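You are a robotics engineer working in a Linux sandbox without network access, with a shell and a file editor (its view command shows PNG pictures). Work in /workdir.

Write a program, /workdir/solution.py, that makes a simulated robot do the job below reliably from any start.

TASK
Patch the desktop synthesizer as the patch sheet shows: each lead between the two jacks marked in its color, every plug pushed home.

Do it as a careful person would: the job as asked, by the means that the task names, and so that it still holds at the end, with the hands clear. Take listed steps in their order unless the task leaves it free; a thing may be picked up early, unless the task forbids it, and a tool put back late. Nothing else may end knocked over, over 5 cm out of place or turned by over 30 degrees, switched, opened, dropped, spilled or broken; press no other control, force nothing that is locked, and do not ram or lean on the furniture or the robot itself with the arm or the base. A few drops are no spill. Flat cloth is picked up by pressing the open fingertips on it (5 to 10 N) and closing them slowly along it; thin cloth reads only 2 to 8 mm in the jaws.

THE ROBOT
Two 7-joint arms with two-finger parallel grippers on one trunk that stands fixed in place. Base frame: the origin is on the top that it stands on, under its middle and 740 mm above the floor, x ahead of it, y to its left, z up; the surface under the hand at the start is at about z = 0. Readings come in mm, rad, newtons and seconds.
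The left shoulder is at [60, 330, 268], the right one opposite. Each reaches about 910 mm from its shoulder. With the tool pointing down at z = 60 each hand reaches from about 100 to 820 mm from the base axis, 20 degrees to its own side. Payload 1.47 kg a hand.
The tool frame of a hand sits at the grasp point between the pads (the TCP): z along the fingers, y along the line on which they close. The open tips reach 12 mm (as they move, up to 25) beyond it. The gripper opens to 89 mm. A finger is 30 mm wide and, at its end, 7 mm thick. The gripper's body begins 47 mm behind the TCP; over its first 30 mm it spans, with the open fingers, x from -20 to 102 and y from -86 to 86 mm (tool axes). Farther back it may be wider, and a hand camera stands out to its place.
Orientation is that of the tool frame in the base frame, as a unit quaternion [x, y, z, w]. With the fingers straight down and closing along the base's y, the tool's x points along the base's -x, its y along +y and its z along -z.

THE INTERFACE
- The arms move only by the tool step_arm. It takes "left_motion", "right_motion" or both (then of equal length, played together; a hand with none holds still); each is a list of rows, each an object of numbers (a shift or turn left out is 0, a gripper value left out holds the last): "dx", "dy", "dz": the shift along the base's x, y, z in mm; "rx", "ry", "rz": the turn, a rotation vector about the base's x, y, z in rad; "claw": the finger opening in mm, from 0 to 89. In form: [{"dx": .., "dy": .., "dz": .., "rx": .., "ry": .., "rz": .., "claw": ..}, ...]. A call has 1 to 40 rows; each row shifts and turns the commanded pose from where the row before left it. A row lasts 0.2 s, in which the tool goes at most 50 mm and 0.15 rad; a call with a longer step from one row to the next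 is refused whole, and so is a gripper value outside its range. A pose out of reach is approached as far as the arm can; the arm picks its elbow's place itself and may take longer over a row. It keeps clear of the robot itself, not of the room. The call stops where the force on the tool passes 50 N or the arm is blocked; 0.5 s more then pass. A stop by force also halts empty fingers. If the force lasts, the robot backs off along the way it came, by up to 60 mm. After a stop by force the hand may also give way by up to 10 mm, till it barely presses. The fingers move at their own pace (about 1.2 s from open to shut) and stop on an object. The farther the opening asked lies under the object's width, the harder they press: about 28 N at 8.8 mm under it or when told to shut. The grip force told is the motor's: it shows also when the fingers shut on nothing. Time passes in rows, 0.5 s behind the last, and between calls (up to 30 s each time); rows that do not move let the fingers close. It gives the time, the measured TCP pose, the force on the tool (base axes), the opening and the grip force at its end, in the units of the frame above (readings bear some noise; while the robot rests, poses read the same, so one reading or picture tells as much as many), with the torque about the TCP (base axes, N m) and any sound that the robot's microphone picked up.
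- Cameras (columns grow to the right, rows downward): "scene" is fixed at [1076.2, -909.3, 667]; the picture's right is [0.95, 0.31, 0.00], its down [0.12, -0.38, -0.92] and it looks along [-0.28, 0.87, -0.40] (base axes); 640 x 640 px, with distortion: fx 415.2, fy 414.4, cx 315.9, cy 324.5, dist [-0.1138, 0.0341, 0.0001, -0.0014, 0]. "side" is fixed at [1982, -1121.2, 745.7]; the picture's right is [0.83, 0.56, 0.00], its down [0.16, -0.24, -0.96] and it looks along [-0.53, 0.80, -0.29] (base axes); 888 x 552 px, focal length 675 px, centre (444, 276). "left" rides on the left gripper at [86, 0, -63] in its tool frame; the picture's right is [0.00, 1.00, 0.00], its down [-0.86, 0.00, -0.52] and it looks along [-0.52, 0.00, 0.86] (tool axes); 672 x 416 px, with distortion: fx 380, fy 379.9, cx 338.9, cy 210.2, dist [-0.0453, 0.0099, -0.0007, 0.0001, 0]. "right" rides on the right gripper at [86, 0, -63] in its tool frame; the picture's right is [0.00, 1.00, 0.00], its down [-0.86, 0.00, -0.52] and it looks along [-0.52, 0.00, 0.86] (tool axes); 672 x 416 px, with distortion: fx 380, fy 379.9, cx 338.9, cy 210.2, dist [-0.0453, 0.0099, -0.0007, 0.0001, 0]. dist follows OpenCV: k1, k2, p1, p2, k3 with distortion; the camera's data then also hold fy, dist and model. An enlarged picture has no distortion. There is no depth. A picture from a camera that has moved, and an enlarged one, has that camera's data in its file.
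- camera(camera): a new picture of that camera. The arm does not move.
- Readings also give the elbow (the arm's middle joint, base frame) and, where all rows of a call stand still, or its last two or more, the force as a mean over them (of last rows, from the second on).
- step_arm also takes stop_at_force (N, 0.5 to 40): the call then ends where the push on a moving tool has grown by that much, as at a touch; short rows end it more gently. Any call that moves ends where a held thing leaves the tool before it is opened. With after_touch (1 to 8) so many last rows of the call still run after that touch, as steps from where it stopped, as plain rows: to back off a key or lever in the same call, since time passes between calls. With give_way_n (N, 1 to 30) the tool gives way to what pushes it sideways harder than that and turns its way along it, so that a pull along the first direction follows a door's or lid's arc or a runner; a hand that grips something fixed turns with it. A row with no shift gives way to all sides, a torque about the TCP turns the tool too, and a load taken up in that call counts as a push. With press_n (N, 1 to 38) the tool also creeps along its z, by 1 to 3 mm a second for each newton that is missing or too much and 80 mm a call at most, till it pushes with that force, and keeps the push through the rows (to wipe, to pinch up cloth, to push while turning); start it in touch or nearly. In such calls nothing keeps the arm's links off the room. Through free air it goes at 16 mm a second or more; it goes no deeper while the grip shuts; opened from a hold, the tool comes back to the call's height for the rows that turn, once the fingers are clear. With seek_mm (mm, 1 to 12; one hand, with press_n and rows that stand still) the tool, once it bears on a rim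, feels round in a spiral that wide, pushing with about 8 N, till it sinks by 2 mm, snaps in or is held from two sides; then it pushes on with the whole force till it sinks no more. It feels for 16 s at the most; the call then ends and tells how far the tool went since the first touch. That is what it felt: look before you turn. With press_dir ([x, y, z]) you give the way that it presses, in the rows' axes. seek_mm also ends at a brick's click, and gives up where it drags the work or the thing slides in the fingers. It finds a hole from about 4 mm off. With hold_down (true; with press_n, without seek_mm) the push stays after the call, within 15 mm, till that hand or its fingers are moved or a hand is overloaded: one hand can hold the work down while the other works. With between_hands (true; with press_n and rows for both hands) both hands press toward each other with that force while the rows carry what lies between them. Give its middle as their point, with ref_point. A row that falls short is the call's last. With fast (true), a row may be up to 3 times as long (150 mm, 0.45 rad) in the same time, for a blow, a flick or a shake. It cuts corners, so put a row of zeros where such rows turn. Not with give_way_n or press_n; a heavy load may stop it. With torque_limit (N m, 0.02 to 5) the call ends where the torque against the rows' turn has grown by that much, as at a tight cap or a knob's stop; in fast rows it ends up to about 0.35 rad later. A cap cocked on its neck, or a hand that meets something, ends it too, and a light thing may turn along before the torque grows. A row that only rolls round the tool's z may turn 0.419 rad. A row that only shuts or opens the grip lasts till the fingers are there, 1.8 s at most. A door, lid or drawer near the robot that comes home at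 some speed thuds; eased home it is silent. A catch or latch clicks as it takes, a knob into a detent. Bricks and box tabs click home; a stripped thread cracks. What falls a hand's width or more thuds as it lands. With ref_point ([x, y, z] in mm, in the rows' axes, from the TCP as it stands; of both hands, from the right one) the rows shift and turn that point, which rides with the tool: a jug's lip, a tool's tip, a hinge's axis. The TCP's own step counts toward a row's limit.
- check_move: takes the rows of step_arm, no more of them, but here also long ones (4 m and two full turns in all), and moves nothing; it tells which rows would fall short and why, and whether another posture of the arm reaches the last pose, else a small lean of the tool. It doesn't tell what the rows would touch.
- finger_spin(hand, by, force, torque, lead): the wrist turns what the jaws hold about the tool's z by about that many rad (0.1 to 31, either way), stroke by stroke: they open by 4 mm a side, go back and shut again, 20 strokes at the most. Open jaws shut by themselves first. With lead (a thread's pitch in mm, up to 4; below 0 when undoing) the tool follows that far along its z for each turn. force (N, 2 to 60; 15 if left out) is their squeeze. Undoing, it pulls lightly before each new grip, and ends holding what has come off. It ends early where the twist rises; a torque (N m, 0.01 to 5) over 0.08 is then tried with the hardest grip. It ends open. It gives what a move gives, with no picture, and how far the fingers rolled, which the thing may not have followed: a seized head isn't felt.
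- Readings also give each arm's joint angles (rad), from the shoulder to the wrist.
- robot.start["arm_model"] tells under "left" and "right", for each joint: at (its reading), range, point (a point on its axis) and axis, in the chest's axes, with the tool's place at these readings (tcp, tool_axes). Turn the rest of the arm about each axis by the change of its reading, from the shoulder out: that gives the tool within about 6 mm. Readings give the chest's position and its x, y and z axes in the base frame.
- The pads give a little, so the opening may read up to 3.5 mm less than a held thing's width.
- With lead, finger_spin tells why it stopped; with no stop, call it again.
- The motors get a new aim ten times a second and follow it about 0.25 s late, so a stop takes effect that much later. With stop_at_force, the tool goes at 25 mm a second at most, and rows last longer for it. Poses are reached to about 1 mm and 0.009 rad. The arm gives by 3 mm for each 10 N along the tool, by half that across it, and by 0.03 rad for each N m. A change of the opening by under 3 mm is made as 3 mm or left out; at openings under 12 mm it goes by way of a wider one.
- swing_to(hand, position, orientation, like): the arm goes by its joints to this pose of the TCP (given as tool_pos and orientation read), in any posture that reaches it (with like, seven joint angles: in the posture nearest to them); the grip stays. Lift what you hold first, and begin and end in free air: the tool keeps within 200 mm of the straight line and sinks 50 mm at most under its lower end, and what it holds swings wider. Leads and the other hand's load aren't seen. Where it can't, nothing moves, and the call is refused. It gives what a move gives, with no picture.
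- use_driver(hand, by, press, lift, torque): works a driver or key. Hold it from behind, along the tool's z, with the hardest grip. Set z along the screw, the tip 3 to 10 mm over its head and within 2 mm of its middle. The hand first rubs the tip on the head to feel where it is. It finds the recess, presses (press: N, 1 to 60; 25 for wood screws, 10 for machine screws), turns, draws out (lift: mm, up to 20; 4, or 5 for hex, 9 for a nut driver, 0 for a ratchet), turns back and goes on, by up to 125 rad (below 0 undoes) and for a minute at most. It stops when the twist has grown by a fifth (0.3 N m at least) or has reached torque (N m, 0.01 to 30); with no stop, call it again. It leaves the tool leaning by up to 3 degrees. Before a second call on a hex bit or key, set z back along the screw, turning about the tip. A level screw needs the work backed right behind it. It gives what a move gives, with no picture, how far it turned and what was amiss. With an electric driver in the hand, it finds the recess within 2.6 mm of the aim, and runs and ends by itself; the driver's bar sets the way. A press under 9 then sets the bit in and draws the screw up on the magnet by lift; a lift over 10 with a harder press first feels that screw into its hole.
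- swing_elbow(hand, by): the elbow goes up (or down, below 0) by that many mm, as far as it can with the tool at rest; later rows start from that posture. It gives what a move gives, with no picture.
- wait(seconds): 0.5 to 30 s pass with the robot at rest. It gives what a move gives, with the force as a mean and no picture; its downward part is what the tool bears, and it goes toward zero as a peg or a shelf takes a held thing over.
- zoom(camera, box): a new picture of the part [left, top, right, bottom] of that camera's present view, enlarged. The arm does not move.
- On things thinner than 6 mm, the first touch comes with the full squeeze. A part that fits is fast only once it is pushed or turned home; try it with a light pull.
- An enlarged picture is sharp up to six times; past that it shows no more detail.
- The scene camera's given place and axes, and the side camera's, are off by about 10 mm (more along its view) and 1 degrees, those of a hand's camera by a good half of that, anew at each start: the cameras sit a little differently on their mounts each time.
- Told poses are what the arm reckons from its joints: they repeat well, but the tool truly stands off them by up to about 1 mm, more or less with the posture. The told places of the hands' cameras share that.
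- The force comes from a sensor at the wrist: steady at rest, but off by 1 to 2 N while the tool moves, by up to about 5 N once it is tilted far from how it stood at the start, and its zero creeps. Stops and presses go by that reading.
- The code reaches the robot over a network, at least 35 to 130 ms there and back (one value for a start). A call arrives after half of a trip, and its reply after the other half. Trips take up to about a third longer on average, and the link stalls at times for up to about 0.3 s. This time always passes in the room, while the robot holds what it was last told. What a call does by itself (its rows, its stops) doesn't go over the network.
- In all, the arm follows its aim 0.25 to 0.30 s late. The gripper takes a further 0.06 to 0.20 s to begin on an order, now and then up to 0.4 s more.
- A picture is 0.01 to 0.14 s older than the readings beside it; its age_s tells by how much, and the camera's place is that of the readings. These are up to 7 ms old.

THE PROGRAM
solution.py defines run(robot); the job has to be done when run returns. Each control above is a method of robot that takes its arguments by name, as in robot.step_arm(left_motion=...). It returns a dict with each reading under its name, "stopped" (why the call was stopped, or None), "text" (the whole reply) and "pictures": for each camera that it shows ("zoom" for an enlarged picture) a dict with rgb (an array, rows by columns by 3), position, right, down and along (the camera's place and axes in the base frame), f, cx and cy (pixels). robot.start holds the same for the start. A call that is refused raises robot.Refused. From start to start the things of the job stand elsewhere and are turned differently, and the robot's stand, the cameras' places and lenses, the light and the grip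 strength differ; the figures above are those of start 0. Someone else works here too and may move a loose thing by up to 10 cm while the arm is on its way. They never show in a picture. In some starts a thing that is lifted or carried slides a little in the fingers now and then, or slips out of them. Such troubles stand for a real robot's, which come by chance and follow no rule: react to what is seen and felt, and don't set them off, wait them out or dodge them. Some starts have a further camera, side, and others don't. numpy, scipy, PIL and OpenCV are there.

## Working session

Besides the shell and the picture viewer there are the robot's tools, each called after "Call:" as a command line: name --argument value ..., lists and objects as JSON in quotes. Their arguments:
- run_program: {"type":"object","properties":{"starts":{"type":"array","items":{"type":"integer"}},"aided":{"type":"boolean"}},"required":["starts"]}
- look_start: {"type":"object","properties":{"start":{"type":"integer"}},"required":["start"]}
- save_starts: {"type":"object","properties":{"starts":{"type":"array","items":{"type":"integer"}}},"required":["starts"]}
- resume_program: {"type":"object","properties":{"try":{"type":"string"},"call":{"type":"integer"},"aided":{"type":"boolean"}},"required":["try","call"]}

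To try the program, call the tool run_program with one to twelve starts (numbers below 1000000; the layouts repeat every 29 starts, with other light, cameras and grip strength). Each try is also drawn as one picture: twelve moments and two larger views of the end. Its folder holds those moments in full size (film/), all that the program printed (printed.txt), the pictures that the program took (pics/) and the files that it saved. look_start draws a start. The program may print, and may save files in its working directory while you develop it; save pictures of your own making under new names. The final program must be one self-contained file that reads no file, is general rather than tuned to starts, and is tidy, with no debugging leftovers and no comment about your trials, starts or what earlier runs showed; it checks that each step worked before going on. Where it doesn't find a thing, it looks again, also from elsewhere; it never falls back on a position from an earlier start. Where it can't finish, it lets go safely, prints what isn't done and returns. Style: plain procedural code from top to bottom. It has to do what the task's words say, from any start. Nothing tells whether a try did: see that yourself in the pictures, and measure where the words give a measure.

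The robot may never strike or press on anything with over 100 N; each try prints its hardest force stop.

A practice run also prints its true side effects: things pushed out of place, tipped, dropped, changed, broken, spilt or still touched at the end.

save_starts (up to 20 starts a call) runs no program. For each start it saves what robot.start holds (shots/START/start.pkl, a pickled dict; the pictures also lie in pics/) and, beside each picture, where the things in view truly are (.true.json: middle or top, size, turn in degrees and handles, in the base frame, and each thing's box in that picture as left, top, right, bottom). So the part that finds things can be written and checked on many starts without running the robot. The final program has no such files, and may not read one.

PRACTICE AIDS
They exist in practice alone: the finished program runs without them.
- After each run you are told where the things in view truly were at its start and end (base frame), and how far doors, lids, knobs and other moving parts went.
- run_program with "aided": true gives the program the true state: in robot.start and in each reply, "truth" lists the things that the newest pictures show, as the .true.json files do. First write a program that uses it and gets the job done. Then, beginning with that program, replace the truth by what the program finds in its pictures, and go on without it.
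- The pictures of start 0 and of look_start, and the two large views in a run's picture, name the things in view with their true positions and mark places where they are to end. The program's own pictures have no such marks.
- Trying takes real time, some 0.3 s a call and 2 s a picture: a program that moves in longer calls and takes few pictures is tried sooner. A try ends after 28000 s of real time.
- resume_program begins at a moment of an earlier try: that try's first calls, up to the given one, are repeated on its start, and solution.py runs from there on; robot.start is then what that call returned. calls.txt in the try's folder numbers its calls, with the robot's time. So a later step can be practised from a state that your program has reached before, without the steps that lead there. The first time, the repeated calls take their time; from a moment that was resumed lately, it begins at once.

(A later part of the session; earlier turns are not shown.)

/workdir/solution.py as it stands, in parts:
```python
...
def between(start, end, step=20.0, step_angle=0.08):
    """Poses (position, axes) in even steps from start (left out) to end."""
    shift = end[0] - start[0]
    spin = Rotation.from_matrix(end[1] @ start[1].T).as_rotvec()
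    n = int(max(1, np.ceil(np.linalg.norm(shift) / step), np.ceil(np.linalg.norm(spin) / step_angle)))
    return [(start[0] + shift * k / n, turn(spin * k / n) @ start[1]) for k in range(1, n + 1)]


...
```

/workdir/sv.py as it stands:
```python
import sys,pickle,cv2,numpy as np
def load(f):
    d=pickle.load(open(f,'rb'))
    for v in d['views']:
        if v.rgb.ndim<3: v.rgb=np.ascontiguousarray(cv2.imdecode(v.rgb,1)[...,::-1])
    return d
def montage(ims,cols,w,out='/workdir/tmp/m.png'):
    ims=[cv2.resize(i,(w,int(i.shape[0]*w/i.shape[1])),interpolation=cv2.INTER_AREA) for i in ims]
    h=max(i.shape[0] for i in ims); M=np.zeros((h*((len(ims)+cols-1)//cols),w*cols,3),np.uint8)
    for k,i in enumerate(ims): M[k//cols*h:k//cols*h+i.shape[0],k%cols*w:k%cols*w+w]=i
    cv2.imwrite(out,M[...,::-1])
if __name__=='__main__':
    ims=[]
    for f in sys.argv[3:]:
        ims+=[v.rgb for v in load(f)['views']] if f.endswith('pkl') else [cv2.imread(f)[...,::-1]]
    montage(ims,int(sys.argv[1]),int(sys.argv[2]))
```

Call:
run_program --starts '[403,404,405,406,407,408,409,410,411,412,413,414]'

```text
start 403: the program ran to its end; ended at 2320 s after 1327 calls; force stops 0; side effects: none; picture: runs/048_start403/film.png
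truly, at the start (base frame, mm): red mini lead middle [147.0, 142.0, 11.0]; red mini plug middle [-6.0, 148.0, 14.0], turned 85.0 degrees; red mini plug middle [300.0, 135.0, 14.0], turned -95.0 degrees; orange mini lead middle [150.0, 205.0, 11.0]; orange mini plug middle [-4.0, 212.0, 14.0], turned 85.0 degrees; orange mini plug middle [303.0, 199.0, 14.0], turned -95.0 degrees; yellow mini lead middle [169.0, -479.0, 11.0]; yellow mini plug middle [15.0, -470.0, 14.0], turned 85.0 degrees; yellow mini plug middle [322.0, -487.0, 14.0], turned -95.0 degrees; green mini lead middle [148.0, 174.0, 11.0]; green mini plug middle [-5.0, 180.0, 14.0], turned 85.0 degrees; green mini plug middle [302.0, 167.0, 14.0], turned -95.0 degrees; blue mini lead middle [165.0, -542.0, 11.0]; blue mini plug middle [12.0, -534.0, 14.0], turned 85.0 degrees; blue mini plug middle [319.0, -551.0, 14.0], turned -96.0 degrees; purple mini lead middle [146.0, 110.0, 11.0]
truly, at the end (base frame, mm): red mini lead middle [222.0, 2.0, 143.0]; red mini plug middle [193.0, 19.0, 57.0], turned -48.0 degrees; red mini plug middle [259.0, -32.0, 57.0], turned 113.0 degrees; orange mini lead middle [230.0, -73.0, 133.0]; orange mini plug middle [261.0, -86.0, 57.0], turned 162.0 degrees; orange mini plug middle [195.0, -35.0, 57.0], turned 12.0 degrees; yellow mini lead middle [234.0, -91.0, 140.0]; yellow mini plug middle [264.0, -140.0, 57.0], turned 110.0 degrees; yellow mini plug middle [228.0, -55.0, 57.0], turned 148.0 degrees; green mini lead middle [225.0, -152.0, 123.0]; green mini plug middle [266.0, -194.0, 57.0], turned 159.0 degrees; green mini plug middle [197.0, -89.0, 57.0], turned 179.0 degrees; blue mini lead middle [181.0, -264.0, 109.0]; blue mini plug middle [206.0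, -304.0, 57.0], turned 174.0 degrees; blue mini plug middle [235.0, -217.0, 58.0], turned -52.0 degrees; purple mini lead middle [218.0, -215.0, 139.0]
All leads are patched.

start 404: the program ran to its end; ended at 2428 s after 1321 calls; force stops 0; side effects: none; picture: runs/048_start404/film.png
truly, at the start (base frame, mm): red mini lead middle [149.0, 134.0, 11.0]; red mini plug middle [-4.0, 144.0, 14.0], turned 84.0 degrees; red mini plug middle [302.0, 124.0, 14.0], turned -96.0 degrees; orange mini lead middle [154.0, 198.0, 11.0]; orange mini plug middle [0.0, 208.0, 14.0], turned 84.0 degrees; orange mini plug middle [307.0, 188.0, 14.0], turned -96.0 degrees; yellow mini lead middle [165.0, -484.0, 11.0]; yellow mini plug middle [11.0, -484.0, 14.0], turned 88.0 degrees; yellow mini plug middle [318.0, -484.0, 14.0], turned -92.0 degrees; green mini lead middle [151.0, 166.0, 11.0]; green mini plug middle [-2.0, 176.0, 14.0], turned 84.0 degrees; green mini plug middle [305.0, 156.0, 14.0], turned -96.0 degrees; blue mini lead middle [165.0, -548.0, 11.0]; blue mini plug middle [11.0, -548.0, 14.0], turned 88.0 degrees; blue mini plug middle [318.0, -548.0, 14.0], turned -92.0 degrees; purple mini lead middle [147.0, 102.0, 11.0]
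truly, at the end (base frame, mm): red mini lead middle [224.0, 15.0, 142.0]; red mini plug middle [196.0, 29.0, 57.0], turned -48.0 degrees; red mini plug middle [262.0, -23.0, 57.0], turned 112.0 degrees; orange mini lead middle [231.0, -79.0, 129.0]; orange mini plug middle [264.0, -77.0, 57.0], turned -151.0 degrees; orange mini plug middle [198.0, -25.0, 57.0], turned 8.0 degrees; yellow mini lead middle [216.0, -90.0, 130.0]; yellow mini plug middle [265.0, -131.0, 58.0], turned 160.0 degrees; yellow mini plug middle [231.0, -46.0, 58.0], turned 156.0 degrees; green mini lead middle [233.0, -150.0, 84.0]; green mini plug middle [267.0, -185.0, 57.0], turned -102.0 degrees; green mini plug middle [200.0, -79.0, 57.0], turned 175.0 degrees; blue mini lead middle [241.0, -278.0, 93.0]; blue mini plug middle [236.0, -208.0, 57.0], turned 157.0 degrees; blue mini plug middle [207.0, -295.0, 57.0], turned -53.0 degrees; purple mini lead middle [227.0, -206.0, 142.0]
All leads are patched.

start 405: the program ran to its end; ended at 2508 s after 1375 calls; force stops 0; side effects: none; picture: runs/048_start405/film.png
truly, at the start (base frame, mm): red mini lead middle [148.0, 127.0, 11.0]; red mini plug middle [-5.0, 126.0, 14.0], turned 88.0 degrees; red mini plug middle [302.0, 128.0, 14.0], turned -92.0 degrees; orange mini lead middle [148.0, 191.0, 11.0]; orange mini plug middle [-6.0, 190.0, 14.0], turned 88.0 degrees; orange mini plug middle [301.0, 192.0, 14.0], turned -92.0 degrees; yellow mini lead middle [169.0, -483.0, 11.0]; yellow mini plug middle [16.0, -476.0, 14.0], turned 85.0 degrees; yellow mini plug middle [322.0, -490.0, 14.0], turned -95.0 degrees; green mini lead middle [148.0, 159.0, 11.0]; green mini plug middle [-5.0, 158.0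, 14.0], turned 88.0 degrees; green mini plug middle [301.0, 160.0, 14.0], turned -92.0 degrees; blue mini lead middle [166.0, -547.0, 11.0]; blue mini plug middle [13.0, -540.0, 14.0], turned 85.0 degrees; blue mini plug middle [319.0, -554.0, 14.0], turned -95.0 degrees; purple mini lead middle [149.0, 95.0, 11.0]
truly, at the end (base frame, mm): red mini lead middle [231.0, 21.0, 142.0]; red mini plug middle [203.0, 35.0, 57.0], turned -49.0 degrees; red mini plug middle [267.0, -18.0, 57.0], turned 111.0 degrees; orange mini lead middle [234.0, -75.0, 129.0]; orange mini plug middle [268.0, -72.0, 57.0], turned -153.0 degrees; orange mini plug middle [203.0, -19.0, 57.0], turned 6.0 degrees; yellow mini lead middle [233.0, -87.0, 139.0]; yellow mini plug middle [268.0, -126.0, 57.0], turned 113.0 degrees; yellow mini plug middle [235.0, -40.0, 57.0], turned -147.0 degrees; green mini lead middle [219.0, -108.0, 117.0]; green mini plug middle [269.0, -180.0, 57.0], turned 148.0 degrees; green mini plug middle [204.0, -73.0, 57.0], turned 147.0 degrees; blue mini lead middle [248.0, -267.0, 105.0]; blue mini plug middle [237.0, -202.0, 57.0], turned 160.0 degrees; blue mini plug middle [206.0, -289.0, 57.0], turned -11.0 degrees; purple mini lead middle [240.0, -240.0, 90.0]
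All leads are patched.

start 406: the program ran to its end; ended at 1981 s after 1177 calls; force stops 0; side effects: none; picture: runs/048_start406/film.png
truly, at the start (base frame, mm): red mini lead middle [489.0, -176.0, 11.0]; red mini plug middle [643.0, -178.0, 14.0], turned -93.0 degrees; red mini plug middle [336.0, -174.0, 14.0], turned 87.0 degrees; orange mini lead middle [488.0, -240.0, 11.0]; orange mini plug middle [642.0, -242.0, 14.0], turned -93.0 degrees; orange mini plug middle [335.0, -238.0, 14.0], turned 87.0 degrees; yellow mini lead middle [481.0, 430.0, 11.0]; yellow mini plug middle [635.0, 426.0, 14.0], turned -94.0 degrees; yellow mini plug middle [328.0, 434.0, 14.0], turned 86.0 degrees; green mini lead middle [489.0, -208.0, 11.0]; green mini plug middle [642.0, -210.0, 14.0], turned -93.0 degrees; green mini plug middle [335.0, -206.0, 14.0], turned 87.0 degrees; blue mini lead middle [483.0, 494.0, 11.0]; blue mini plug middle [636.0, 490.0, 14.0], turned -94.0 degrees; blue mini plug middle [329.0, 498.0, 14.0], turned 86.0 degrees; purple mini lead middle [490.0, -144.0, 11.0]
truly, at the end (base frame, mm): red mini lead middle [433.0, -49.0, 142.0]; red mini plug middle [456.0, -88.0, 57.0], turned 81.0 degrees; red mini plug middle [394.0, -32.0, 57.0], turned -62.0 degrees; orange mini lead middle [418.0, -44.0, 111.0]; orange mini plug middle [458.0, -34.0, 57.0], turned 177.0 degrees; orange mini plug middle [395.0, 22.0, 57.0], turned -73.0 degrees; yellow mini lead middle [393.0, 2.0, 103.0]; yellow mini plug middle [397.0, 76.0, 57.0], turned -72.0 degrees; yellow mini plug middle [426.0, -11.0, 57.0], turned -162.0 degrees; green mini lead middle [419.0, 59.0, 135.0]; green mini plug middle [459.0, 20.0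, 57.0], turned 169.0 degrees; green mini plug middle [398.0, 130.0, 57.0], turned -79.0 degrees; blue mini lead middle [415.0, 186.0, 120.0]; blue mini plug middle [431.0, 151.0, 57.0], turned -169.0 degrees; blue mini plug middle [465.0, 236.0, 57.0], turned -76.0 degrees; purple mini lead middle [403.0, 137.0, 121.0]
All leads are patched.

start 407: the program ran to its end; ended at 2516 s after 1345 calls; force stops 0; side effects: none; picture: runs/048_start407/film.png
truly, at the start (base frame, mm): red mini lead middle [151.0, 140.0, 11.0]; red mini plug middle [-2.0, 148.0, 14.0], turned 84.0 degrees; red mini plug middle [304.0, 131.0, 14.0], turned -96.0 degrees; orange mini lead middle [155.0, 203.0, 11.0]; orange mini plug middle [1.0, 212.0, 14.0], turned 84.0 degrees; orange mini plug middle [308.0, 195.0, 14.0], turned -96.0 degrees; yellow mini lead middle [169.0, -490.0, 11.0]; yellow mini plug middle [15.0, -485.0, 14.0], turned 86.0 degrees; yellow mini plug middle [322.0, -495.0, 14.0], turned -94.0 degrees; green mini lead middle [153.0, 172.0, 11.0]; green mini plug middle [0.0, 180.0, 14.0], turned 84.0 degrees; green mini plug middle [306.0, 163.0, 14.0], turned -96.0 degrees; blue mini lead middle [167.0, -554.0, 11.0]; blue mini plug middle [13.0, -549.0, 14.0], turned 86.0 degrees; blue mini plug middle [320.0, -559.0, 14.0], turned -94.0 degrees; purple mini lead middle [149.0, 108.0, 11.0]
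truly, at the end (base frame, mm): red mini lead middle [217.0, -9.0, 143.0]; red mini plug middle [253.0, -43.0, 57.0], turned 113.0 degrees; red mini plug middle [186.0, 7.0, 57.0], turned -47.0 degrees; orange mini lead middle [224.0, -100.0, 129.0]; orange mini plug middle [256.0, -97.0, 57.0], turned -149.0 degrees; orange mini plug middle [189.0, -47.0, 57.0], turned 9.0 degrees; yellow mini lead middle [210.0, -111.0, 129.0]; yellow mini plug middle [259.0, -151.0, 57.0], turned 162.0 degrees; yellow mini plug middle [222.0, -67.0, 57.0], turned 158.0 degrees; green mini lead middle [201.0, -160.0, 129.0]; green mini plug middle [262.0, -205.0, 57.0], turned 163.0 degrees; green mini plug middle [192.0, -101.0, 57.0], turned 163.0 degrees; blue mini lead middle [240.0, -301.0, 104.0]; blue mini plug middle [204.0, -317.0, 57.0], turned -60.0 degrees; blue mini plug middle [231.0, -229.0, 58.0], turned 163.0 degrees; purple mini lead middle [210.0, -249.0, 135.0]
All leads are patched.

start 408: the program ran to its end; ended at 1935 s after 1113 calls; force stops 0; side effects: none; picture: runs/048_start408/film.png
truly, at the start (base frame, mm): red mini lead middle [507.0, -374.0, 11.0]; red mini plug middle [660.0, -372.0, 14.0], turned -92.0 degrees; red mini plug middle [353.0, -376.0, 14.0], turned 88.0 degrees; orange mini lead middle [508.0, -438.0, 11.0]; orange mini plug middle [661.0, -436.0, 14.0], turned -92.0 degrees; orange mini plug middle [354.0, -440.0, 14.0], turned 88.0 degrees; yellow mini lead middle [485.0, 234.0, 11.0]; yellow mini plug middle [638.0, 234.0, 14.0], turned -92.0 degrees; green mini lead middle [507.0, -406.0, 11.0]; green mini plug middle [661.0, -404.0, 14.0], turned -92.0 degrees; green mini plug middle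 [354.0, -408.0, 14.0], turned 88.0 degrees; blue mini lead middle [485.0, 298.0, 11.0]; blue mini plug middle [638.0, 298.0, 14.0], turned -92.0 degrees; blue mini plug middle [332.0, 298.0, 14.0], turned 88.0 degrees; purple mini lead middle [506.0, -342.0, 11.0]; purple mini plug middle [660.0, -340.0, 14.0], turned -92.0 degrees
truly, at the end (base frame, mm): red mini lead middle [473.0, -203.0, 116.0]; red mini plug middle [418.0, -215.0, 57.0], turned -62.0 degrees; red mini plug middle [488.0, -261.0, 58.0], turned 62.0 degrees; orange mini lead middle [470.0, -149.0, 98.0]; orange mini plug middle [412.0, -161.0, 57.0], turned 69.0 degrees; orange mini plug middle [481.0, -208.0, 57.0], turned 179.0 degrees; yellow mini lead middle [412.0, -172.0, 101.0]; yellow mini plug middle [447.0, -189.0, 57.0], turned -116.0 degrees; yellow mini plug middle [405.0, -108.0, 57.0], turned 74.0 degrees; green mini lead middle [423.0, -125.0, 121.0]; green mini plug middle [399.0, -54.0, 57.0], turned -71.0 degrees; green mini plug middle [475.0, -154.0, 57.0], turned 135.0 degrees; blue mini lead middle [466.0, -3.0, 112.0]; blue mini plug middle [450.0, 61.0, 57.0], turned 139.0 degrees; blue mini plug middle [429.0, -29.0, 57.0], turned -5.0 degrees; purple mini lead middle [410.0, -45.0, 117.0]
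All leads are patched.

start 409: the program ran to its end; ended at 2391 s after 1311 calls; force stops 0; side effects: none; picture: runs/048_start409/film.png
truly, at the start (base frame, mm): red mini lead middle [164.0, 128.0, 11.0]; red mini plug middle [10.0, 134.0, 14.0], turned 85.0 degrees; red mini plug middle [317.0, 122.0, 14.0], turned -95.0 degrees; orange mini lead middle [166.0, 192.0, 11.0]; orange mini plug middle [13.0, 198.0, 14.0], turned 85.0 degrees; orange mini plug middle [320.0, 186.0, 14.0], turned -95.0 degrees; yellow mini lead middle [165.0, -484.0, 11.0]; yellow mini plug middle [11.0, -484.0, 14.0], turned 88.0 degrees; yellow mini plug middle [318.0, -484.0, 14.0], turned -92.0 degrees; green mini lead middle [165.0, 160.0, 11.0]; green mini plug middle [12.0, 166.0, 14.0], turned 85.0 degrees; green mini plug middle [318.0, 154.0, 14.0], turned -95.0 degrees; blue mini lead middle [165.0, -548.0, 11.0]; blue mini plug middle [318.0, -548.0, 14.0], turned -92.0 degrees; purple mini lead middle [162.0, 96.0, 11.0]; purple mini plug middle [9.0, 103.0, 14.0], turned 85.0 degrees
truly, at the end (base frame, mm): red mini lead middle [255.0, 18.0, 142.0]; red mini plug middle [227.0, 33.0, 57.0], turned -52.0 degrees; red mini plug middle [289.0, -24.0, 57.0], turned 107.0 degrees; orange mini lead middle [250.0, -80.0, 127.0]; orange mini plug middle [286.0, -78.0, 57.0], turned -155.0 degrees; orange mini plug middle [225.0, -21.0, 57.0], turned 3.0 degrees; yellow mini lead middle [246.0, -92.0, 136.0]; yellow mini plug middle [284.0, -132.0, 57.0], turned 109.0 degrees; yellow mini plug middle [256.0, -44.0, 57.0], turned -151.0 degrees; green mini lead middle [230.0, -136.0, 133.0]; green mini plug middle [281.0, -186.0, 57.0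], turned 156.0 degrees; green mini plug middle [222.0, -75.0, 57.0], turned 177.0 degrees; blue mini lead middle [250.0, -274.0, 93.0]; blue mini plug middle [212.0, -291.0, 57.0], turned -56.0 degrees; blue mini plug middle [248.0, -206.0, 57.0], turned 153.0 degrees; purple mini lead middle [234.0, -201.0, 139.0]
All leads are patched.

start 410: the program ran to its end; ended at 2771 s after 1517 calls; force stops 0; side effects: none; picture: runs/048_start410/film.png
truly, at the start (base frame, mm): red mini lead middle [142.0, 440.0, 11.0]; red mini plug middle [-12.0, 439.0, 14.0], turned 88.0 degrees; red mini plug middle [295.0, 440.0, 14.0], turned -93.0 degrees; orange mini lead middle [142.0, 504.0, 11.0]; orange mini plug middle [-12.0, 503.0, 14.0], turned 88.0 degrees; orange mini plug middle [295.0, 504.0, 14.0], turned -92.0 degrees; yellow mini lead middle [165.0, -184.0, 11.0]; yellow mini plug middle [11.0, -184.0, 14.0], turned 88.0 degrees; yellow mini plug middle [318.0, -184.0, 14.0], turned -92.0 degrees; green mini lead middle [142.0, 472.0, 11.0]; green mini plug middle [-12.0, 471.0, 14.0], turned 88.0 degrees; green mini plug middle [295.0, 472.0, 14.0], turned -92.0 degrees; blue mini lead middle [165.0, -248.0, 11.0]; blue mini plug middle [11.0, -248.0, 14.0], turned 88.0 degrees; blue mini plug middle [318.0, -248.0, 14.0], turned -92.0 degrees; purple mini lead middle [142.0, 408.0, 11.0]
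truly, at the end (base frame, mm): red mini lead middle [210.0, 266.0, 82.0]; red mini plug middle [265.0, 256.0, 58.0], turned 102.0 degrees; red mini plug middle [209.0, 318.0, 57.0], turned -144.0 degrees; orange mini lead middle [245.0, 259.0, 108.0]; orange mini plug middle [202.0, 265.0, 57.0], turned 52.0 degrees; orange mini plug middle [258.0, 203.0, 57.0], turned -114.0 degrees; yellow mini lead middle [221.0, 214.0, 92.0]; yellow mini plug middle [230.0, 239.0, 57.0], turned 154.0 degrees; yellow mini plug middle [251.0, 149.0, 57.0], turned -116.0 degrees; green mini lead middle [235.0, 163.0, 107.0]; green mini plug middle [194.0, 212.0, 57.0], turned 25.0 degrees; green mini plug middle [244.0, 96.0, 58.0], turned -126.0 degrees; blue mini lead middle [223.0, 41.0, 111.0]; blue mini plug middle [209.0, 78.0, 57.0], turned 5.0 degrees; blue mini plug middle [165.0, -3.0, 57.0], turned 96.0 degrees; purple mini lead middle [209.0, 105.0, 103.0]
All leads are patched.

start 411: the program ran to its end; ended at 2034 s after 1099 calls; force stops 0; side effects: none; picture: runs/048_start411/film.png
truly, at the start (base frame, mm): red mini lead middle [483.0, -295.0, 11.0]; red mini plug middle [637.0, -297.0, 14.0], turned -93.0 degrees; red mini plug middle [330.0, -294.0, 14.0], turned 87.0 degrees; orange mini lead middle [482.0, -359.0, 11.0]; orange mini plug middle [636.0, -361.0, 14.0], turned -93.0 degrees; orange mini plug middle [329.0, -358.0, 14.0], turned 87.0 degrees; yellow mini lead middle [485.0, 334.0, 11.0]; yellow mini plug middle [638.0, 334.0, 14.0], turned -92.0 degrees; yellow mini plug middle [332.0, 334.0, 14.0], turned 88.0 degrees; green mini lead middle [483.0, -327.0, 11.0]; green mini plug middle [636.0, -329.0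, 14.0], turned -93.0 degrees; green mini plug middle [329.0, -326.0, 14.0], turned 87.0 degrees; blue mini lead middle [485.0, 398.0, 11.0]; blue mini plug middle [638.0, 398.0, 14.0], turned -92.0 degrees; blue mini plug middle [332.0, 398.0, 14.0], turned 88.0 degrees; purple mini lead middle [484.0, -263.0, 11.0]
truly, at the end (base frame, mm): red mini lead middle [419.0, -152.0, 142.0]; red mini plug middle [398.0, -121.0, 57.0], turned -73.0 degrees; red mini plug middle [460.0, -178.0, 57.0], turned 100.0 degrees; orange mini lead middle [407.0, -103.0, 121.0]; orange mini plug middle [401.0, -67.0, 57.0], turned -81.0 degrees; orange mini plug middle [462.0, -124.0, 57.0], turned 130.0 degrees; yellow mini lead middle [394.0, -79.0, 115.0]; yellow mini plug middle [403.0, -13.0, 57.0], turned 62.0 degrees; yellow mini plug middle [431.0, -101.0, 57.0], turned -148.0 degrees; green mini lead middle [424.0, -31.0, 134.0]; green mini plug middle [465.0, -70.0, 57.0], turned 170.0 degrees; green mini plug middle [406.0, 41.0, 57.0], turned -80.0 degrees; blue mini lead middle [425.0, 98.0, 123.0]; blue mini plug middle [474.0, 146.0, 57.0], turned -78.0 degrees; blue mini plug middle [439.0, 61.0, 57.0], turned -171.0 degrees; purple mini lead middle [411.0, 47.0, 126.0]
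All leads are patched.

start 412: the program ran to its end; ended at 2638 s after 1517 calls; force stops 0; side effects: none; picture: runs/048_start412/film.png
truly, at the start (base frame, mm): red mini lead middle [150.0, 123.0, 11.0]; red mini plug middle [-4.0, 122.0, 14.0], turned 88.0 degrees; red mini plug middle [303.0, 123.0, 14.0], turned -93.0 degrees; orange mini lead middle [150.0, 187.0, 11.0]; orange mini plug middle [-4.0, 186.0, 14.0], turned 88.0 degrees; orange mini plug middle [303.0, 187.0, 14.0], turned -92.0 degrees; yellow mini lead middle [165.0, -484.0, 11.0]; yellow mini plug middle [11.0, -484.0, 14.0], turned 88.0 degrees; yellow mini plug middle [318.0, -484.0, 14.0], turned -92.0 degrees; green mini lead middle [150.0, 155.0, 11.0]; green mini plug middle [-4.0, 154.0, 14.0], turned 88.0 degrees; green mini plug middle [303.0, 155.0, 14.0], turned -92.0 degrees; blue mini lead middle [165.0, -548.0, 11.0]; blue mini plug middle [11.0, -548.0, 14.0], turned 88.0 degrees; blue mini plug middle [318.0, -548.0, 14.0], turned -92.0 degrees; purple mini lead middle [150.0, 91.0, 11.0]
truly, at the end (base frame, mm): red mini lead middle [235.0, -38.0, 96.0]; red mini plug middle [198.0, 22.0, 57.0], turned 149.0 degrees; red mini plug middle [260.0, -34.0, 57.0], turned -67.0 degrees; orange mini lead middle [238.0, -83.0, 128.0]; orange mini plug middle [259.0, -88.0, 57.0], turned -110.0 degrees; orange mini plug middle [196.0, -32.0, 57.0], turned 6.0 degrees; yellow mini lead middle [227.0, -92.0, 141.0]; yellow mini plug middle [227.0, -55.0, 57.0], turned -71.0 degrees; yellow mini plug middle [257.0, -142.0, 57.0], turned 109.0 degrees; green mini lead middle [226.0, -158.0, 109.0]; green mini plug middle [256.0, -196.0, 57.0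], turned -65.0 degrees; green mini plug middle [195.0, -86.0, 57.0], turned 150.0 degrees; blue mini lead middle [170.0, -258.0, 110.0]; blue mini plug middle [223.0, -217.0, 57.0], turned -25.0 degrees; blue mini plug middle [189.0, -302.0, 57.0], turned 170.0 degrees; purple mini lead middle [218.0, -197.0, 112.0]
The blue lead: the plug lies too flat in the fingers
The yellow lead: the fingers have no good hold of the plug (0.0 mm)
All leads are patched.

start 413: the program ran to its end; ended at 2515 s after 1435 calls; force stops 0; side effects: none; picture: runs/048_start413/film.png
truly, at the start (base frame, mm): red mini lead middle [485.0, -274.0, 11.0]; red mini plug middle [638.0, -274.0, 14.0], turned -93.0 degrees; red mini plug middle [332.0, -274.0, 14.0], turned 87.0 degrees; orange mini lead middle [485.0, -338.0, 11.0]; orange mini plug middle [638.0, -338.0, 14.0], turned -92.0 degrees; orange mini plug middle [332.0, -338.0, 14.0], turned 88.0 degrees; yellow mini lead middle [485.0, 334.0, 11.0]; yellow mini plug middle [638.0, 334.0, 14.0], turned -92.0 degrees; yellow mini plug middle [332.0, 334.0, 14.0], turned 88.0 degrees; green mini lead middle [485.0, -306.0, 11.0]; green mini plug middle [638.0, -306.0, 14.0], turned -93.0 degrees; green mini plug middle [332.0, -306.0, 14.0], turned 87.0 degrees; blue mini lead middle [485.0, 398.0, 11.0]; blue mini plug middle [638.0, 398.0, 14.0], turned -92.0 degrees; blue mini plug middle [332.0, 398.0, 14.0], turned 88.0 degrees; purple mini lead middle [485.0, -242.0, 11.0]
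truly, at the end (base frame, mm): red mini lead middle [425.0, -148.0, 143.0]; red mini plug middle [406.0, -113.0, 57.0], turned -78.0 degrees; red mini plug middle [460.0, -176.0, 57.0], turned 94.0 degrees; orange mini lead middle [423.0, -94.0, 113.0]; orange mini plug middle [469.0, -123.0, 57.0], turned 122.0 degrees; orange mini plug middle [415.0, -59.0, 57.0], turned -87.0 degrees; yellow mini lead middle [410.0, -69.0, 115.0]; yellow mini plug middle [424.0, -6.0, 58.0], turned 54.0 degrees; yellow mini plug middle [441.0, -96.0, 57.0], turned -149.0 degrees; green mini lead middle [438.0, -29.0, 130.0]; green mini plug middle [432.0, 47.0, 57.0], turned -87.0 degrees; green mini plug middle [478.0, -70.0, 57.0], turned 164.0 degrees; blue mini lead middle [462.0, 96.0, 112.0]; blue mini plug middle [468.0, 64.0, 57.0], turned -133.0 degrees; blue mini plug middle [513.0, 143.0, 58.0], turned -42.0 degrees; purple mini lead middle [436.0, 46.0, 116.0]
The purple lead: the plug did not go home
The purple lead: the purple plug is not where it was
All leads are patched.

start 414: the program ran to its end; ended at 2275 s after 1261 calls; force stops 0; side effects: none; picture: runs/048_start414/film.png
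truly, at the start (base frame, mm): red mini lead middle [148.0, 127.0, 11.0]; red mini plug middle [-5.0, 131.0, 14.0], turned 86.0 degrees; red mini plug middle [302.0, 122.0, 14.0], turned -94.0 degrees; orange mini lead middle [150.0, 190.0, 11.0]; orange mini plug middle [-3.0, 195.0, 14.0], turned 86.0 degrees; orange mini plug middle [304.0, 186.0, 14.0], turned -94.0 degrees; yellow mini lead middle [165.0, -484.0, 11.0]; yellow mini plug middle [11.0, -484.0, 14.0], turned 88.0 degrees; yellow mini plug middle [318.0, -484.0, 14.0], turned -92.0 degrees; green mini lead middle [149.0, 159.0, 11.0]; green mini plug middle [-4.0, 163.0, 14.0], turned 86.0 degrees; green mini plug middle [303.0, 154.0, 14.0], turned -94.0 degrees; blue mini lead middle [165.0, -548.0, 11.0]; blue mini plug middle [11.0, -548.0, 14.0], turned 88.0 degrees; blue mini plug middle [318.0, -548.0, 14.0], turned -92.0 degrees; purple mini lead middle [148.0, 94.0, 11.0]
truly, at the end (base frame, mm): red mini lead middle [225.0, 16.0, 142.0]; red mini plug middle [196.0, 30.0, 57.0], turned -47.0 degrees; red mini plug middle [262.0, -22.0, 57.0], turned 112.0 degrees; orange mini lead middle [228.0, -80.0, 126.0]; orange mini plug middle [264.0, -76.0, 57.0], turned -150.0 degrees; orange mini plug middle [198.0, -24.0, 57.0], turned 7.0 degrees; yellow mini lead middle [240.0, -59.0, 112.0]; yellow mini plug middle [231.0, -45.0, 57.0], turned -65.0 degrees; yellow mini plug middle [266.0, -130.0, 57.0], turned 112.0 degrees; green mini lead middle [240.0, -151.0, 83.0]; green mini plug middle [268.0, -184.0, 57.0], turned -58.0 degrees; green mini plug middle [200.0, -78.0, 57.0], turned 157.0 degrees; blue mini lead middle [247.0, -272.0, 110.0]; blue mini plug middle [237.0,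 -207.0, 57.0], turned 160.0 degrees; blue mini plug middle [209.0, -294.0, 57.0], turned -12.0 degrees; purple mini lead middle [230.0, -205.0, 143.0]
All leads are patched.
```

```bash
cd /workdir && md5sum solution.py tmp/final_048.py runs/048_start403/solution.py && cat > tmp/seat.py <<'E'
import sys,json,cv2,numpy as np,glob,os
sys.path.insert(0,'/workdir'); from sv import montage
# true places of jack 1 (-200,-56) and jack 17 (124,-56) at the end
ends={403:((193,19),(206,-304)),404:((196,29),(207,-295)),405:((203,35),(206,-289)),406:((456,-88),(465,236)),
407:((186,7),(204,-317)),408:((488,-261),(450,61)),409:((227,33),(212,-291)),410:((209,318),(165,-3)),
411:((460,-178),(474,146)),412:((198,22),(189,-302)),413:((460,-176),(513,143)),414:((196,30),(209,-294))}
J={9:(-38,-56),14:(92,-24),12:(16,-56),13:(70,8),15:(70,-56),18:(178,8)}
def place(s,j):
    a,b=map(lambda p:np.array(p,float),ends[s]); u=(b-a)/np.linalg.norm(b-a); v=np.array([-u[1],u[0]])
    return np.r_[a+(J[j][0]+200)*u+(J[j][1]+56)*v,56]
def last(s):
    fs=sorted([f for f in glob.glob('runs/048_start%d/pics/*.json'%s) if 'true' not in f],key=lambda f:int(os.path.basename(f).split('_')[0]))
    k=max(i for i,f in enumerate(fs) if 'zoom' in f); return fs[k+1:]
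def crop(f,P,R=20,N=150):
    c=json.load(open(f)); im=cv2.imread(f[:-5]+'.png'); v=P-np.array(c['position']); z=v@np.array(c['along'])
    x,y=v@np.array(c['right'])/z,v@np.array(c['down'])/z
    k=c.get('dist') or [0]*5; r2=x*x+y*y; g=1+k[0]*r2+k[1]*r2*r2
    u,w=c['cx']+c['f']*x*g,c['cy']+c['f']*y*g; r=R*c['f']/z
    if not(z>0 and 5<u<im.shape[1]-5 and 5<w<im.shape[0]-5): return None
    s=N/2/r; o=cv2.warpAffine(im,np.array([[s,0,N/2-s*u],[0,s,N/2-s*w]]),(N,N),flags=cv2.INTER_CUBIC)
    if o.mean()<14: return None
    return np.hypot(*v[:2])/abs(v[2]),(255*(o/255.)**0.75).astype(np.uint8)
if __name__=='__main__':
    ims=[]
    for s in map(int,sys.argv[2:]):
        for j in J:
            cs=sorted([c for c in (crop(f,place(s,j)) for f in last(s)) if c],key=lambda c:-c[0])[:2]
            cs=[c[1] for c in cs]+[np.zeros((150,150,3),np.uint8)]*(2-len(cs))
            cv2.putText(cs[0],'%d:%d'%(s,j),(3,14),0,0.5,(0,255,255),2); ims+=[c[...,::-1] for c in cs]
    montage(ims,12,150,sys.argv[1])
E
python3 tmp/seat.py tmp/m1.png 403 404 405 406 407 408; python3 tmp/seat.py tmp/m2.png 409 410 411 412 413 414
python3 - <<'E'
import sys; sys.path[:0]=['/workdir','/workdir/tmp']
import seat,cv2,json,numpy as np
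from sv import montage
ims=[]
for s in seat.ends:
    fs=seat.last(s)
    def seen(f): return sum(seat.crop(f,np.r_[p,56.]) is not None for p in seat.ends[s])+sum(seat.crop(f,seat.place(s,j)) is not None for j in seat.J)
    f=max(fs,key=seen); im=cv2.imread(f[:-5]+'.png'); cv2.putText(im,str(s),(5,25),0,0.9,(0,255,255),2); ims.append(im[...,::-1])
montage(ims,3,640,'/workdir/tmp/m3.png')
E
```

```text
9d103d0c0a9d8e2a4cf02ddd0b6fce01  solution.py
9d103d0c0a9d8e2a4cf02ddd0b6fce01  tmp/final_048.py
9d103d0c0a9d8e2a4cf02ddd0b6fce01  runs/048_start403/solution.py
```

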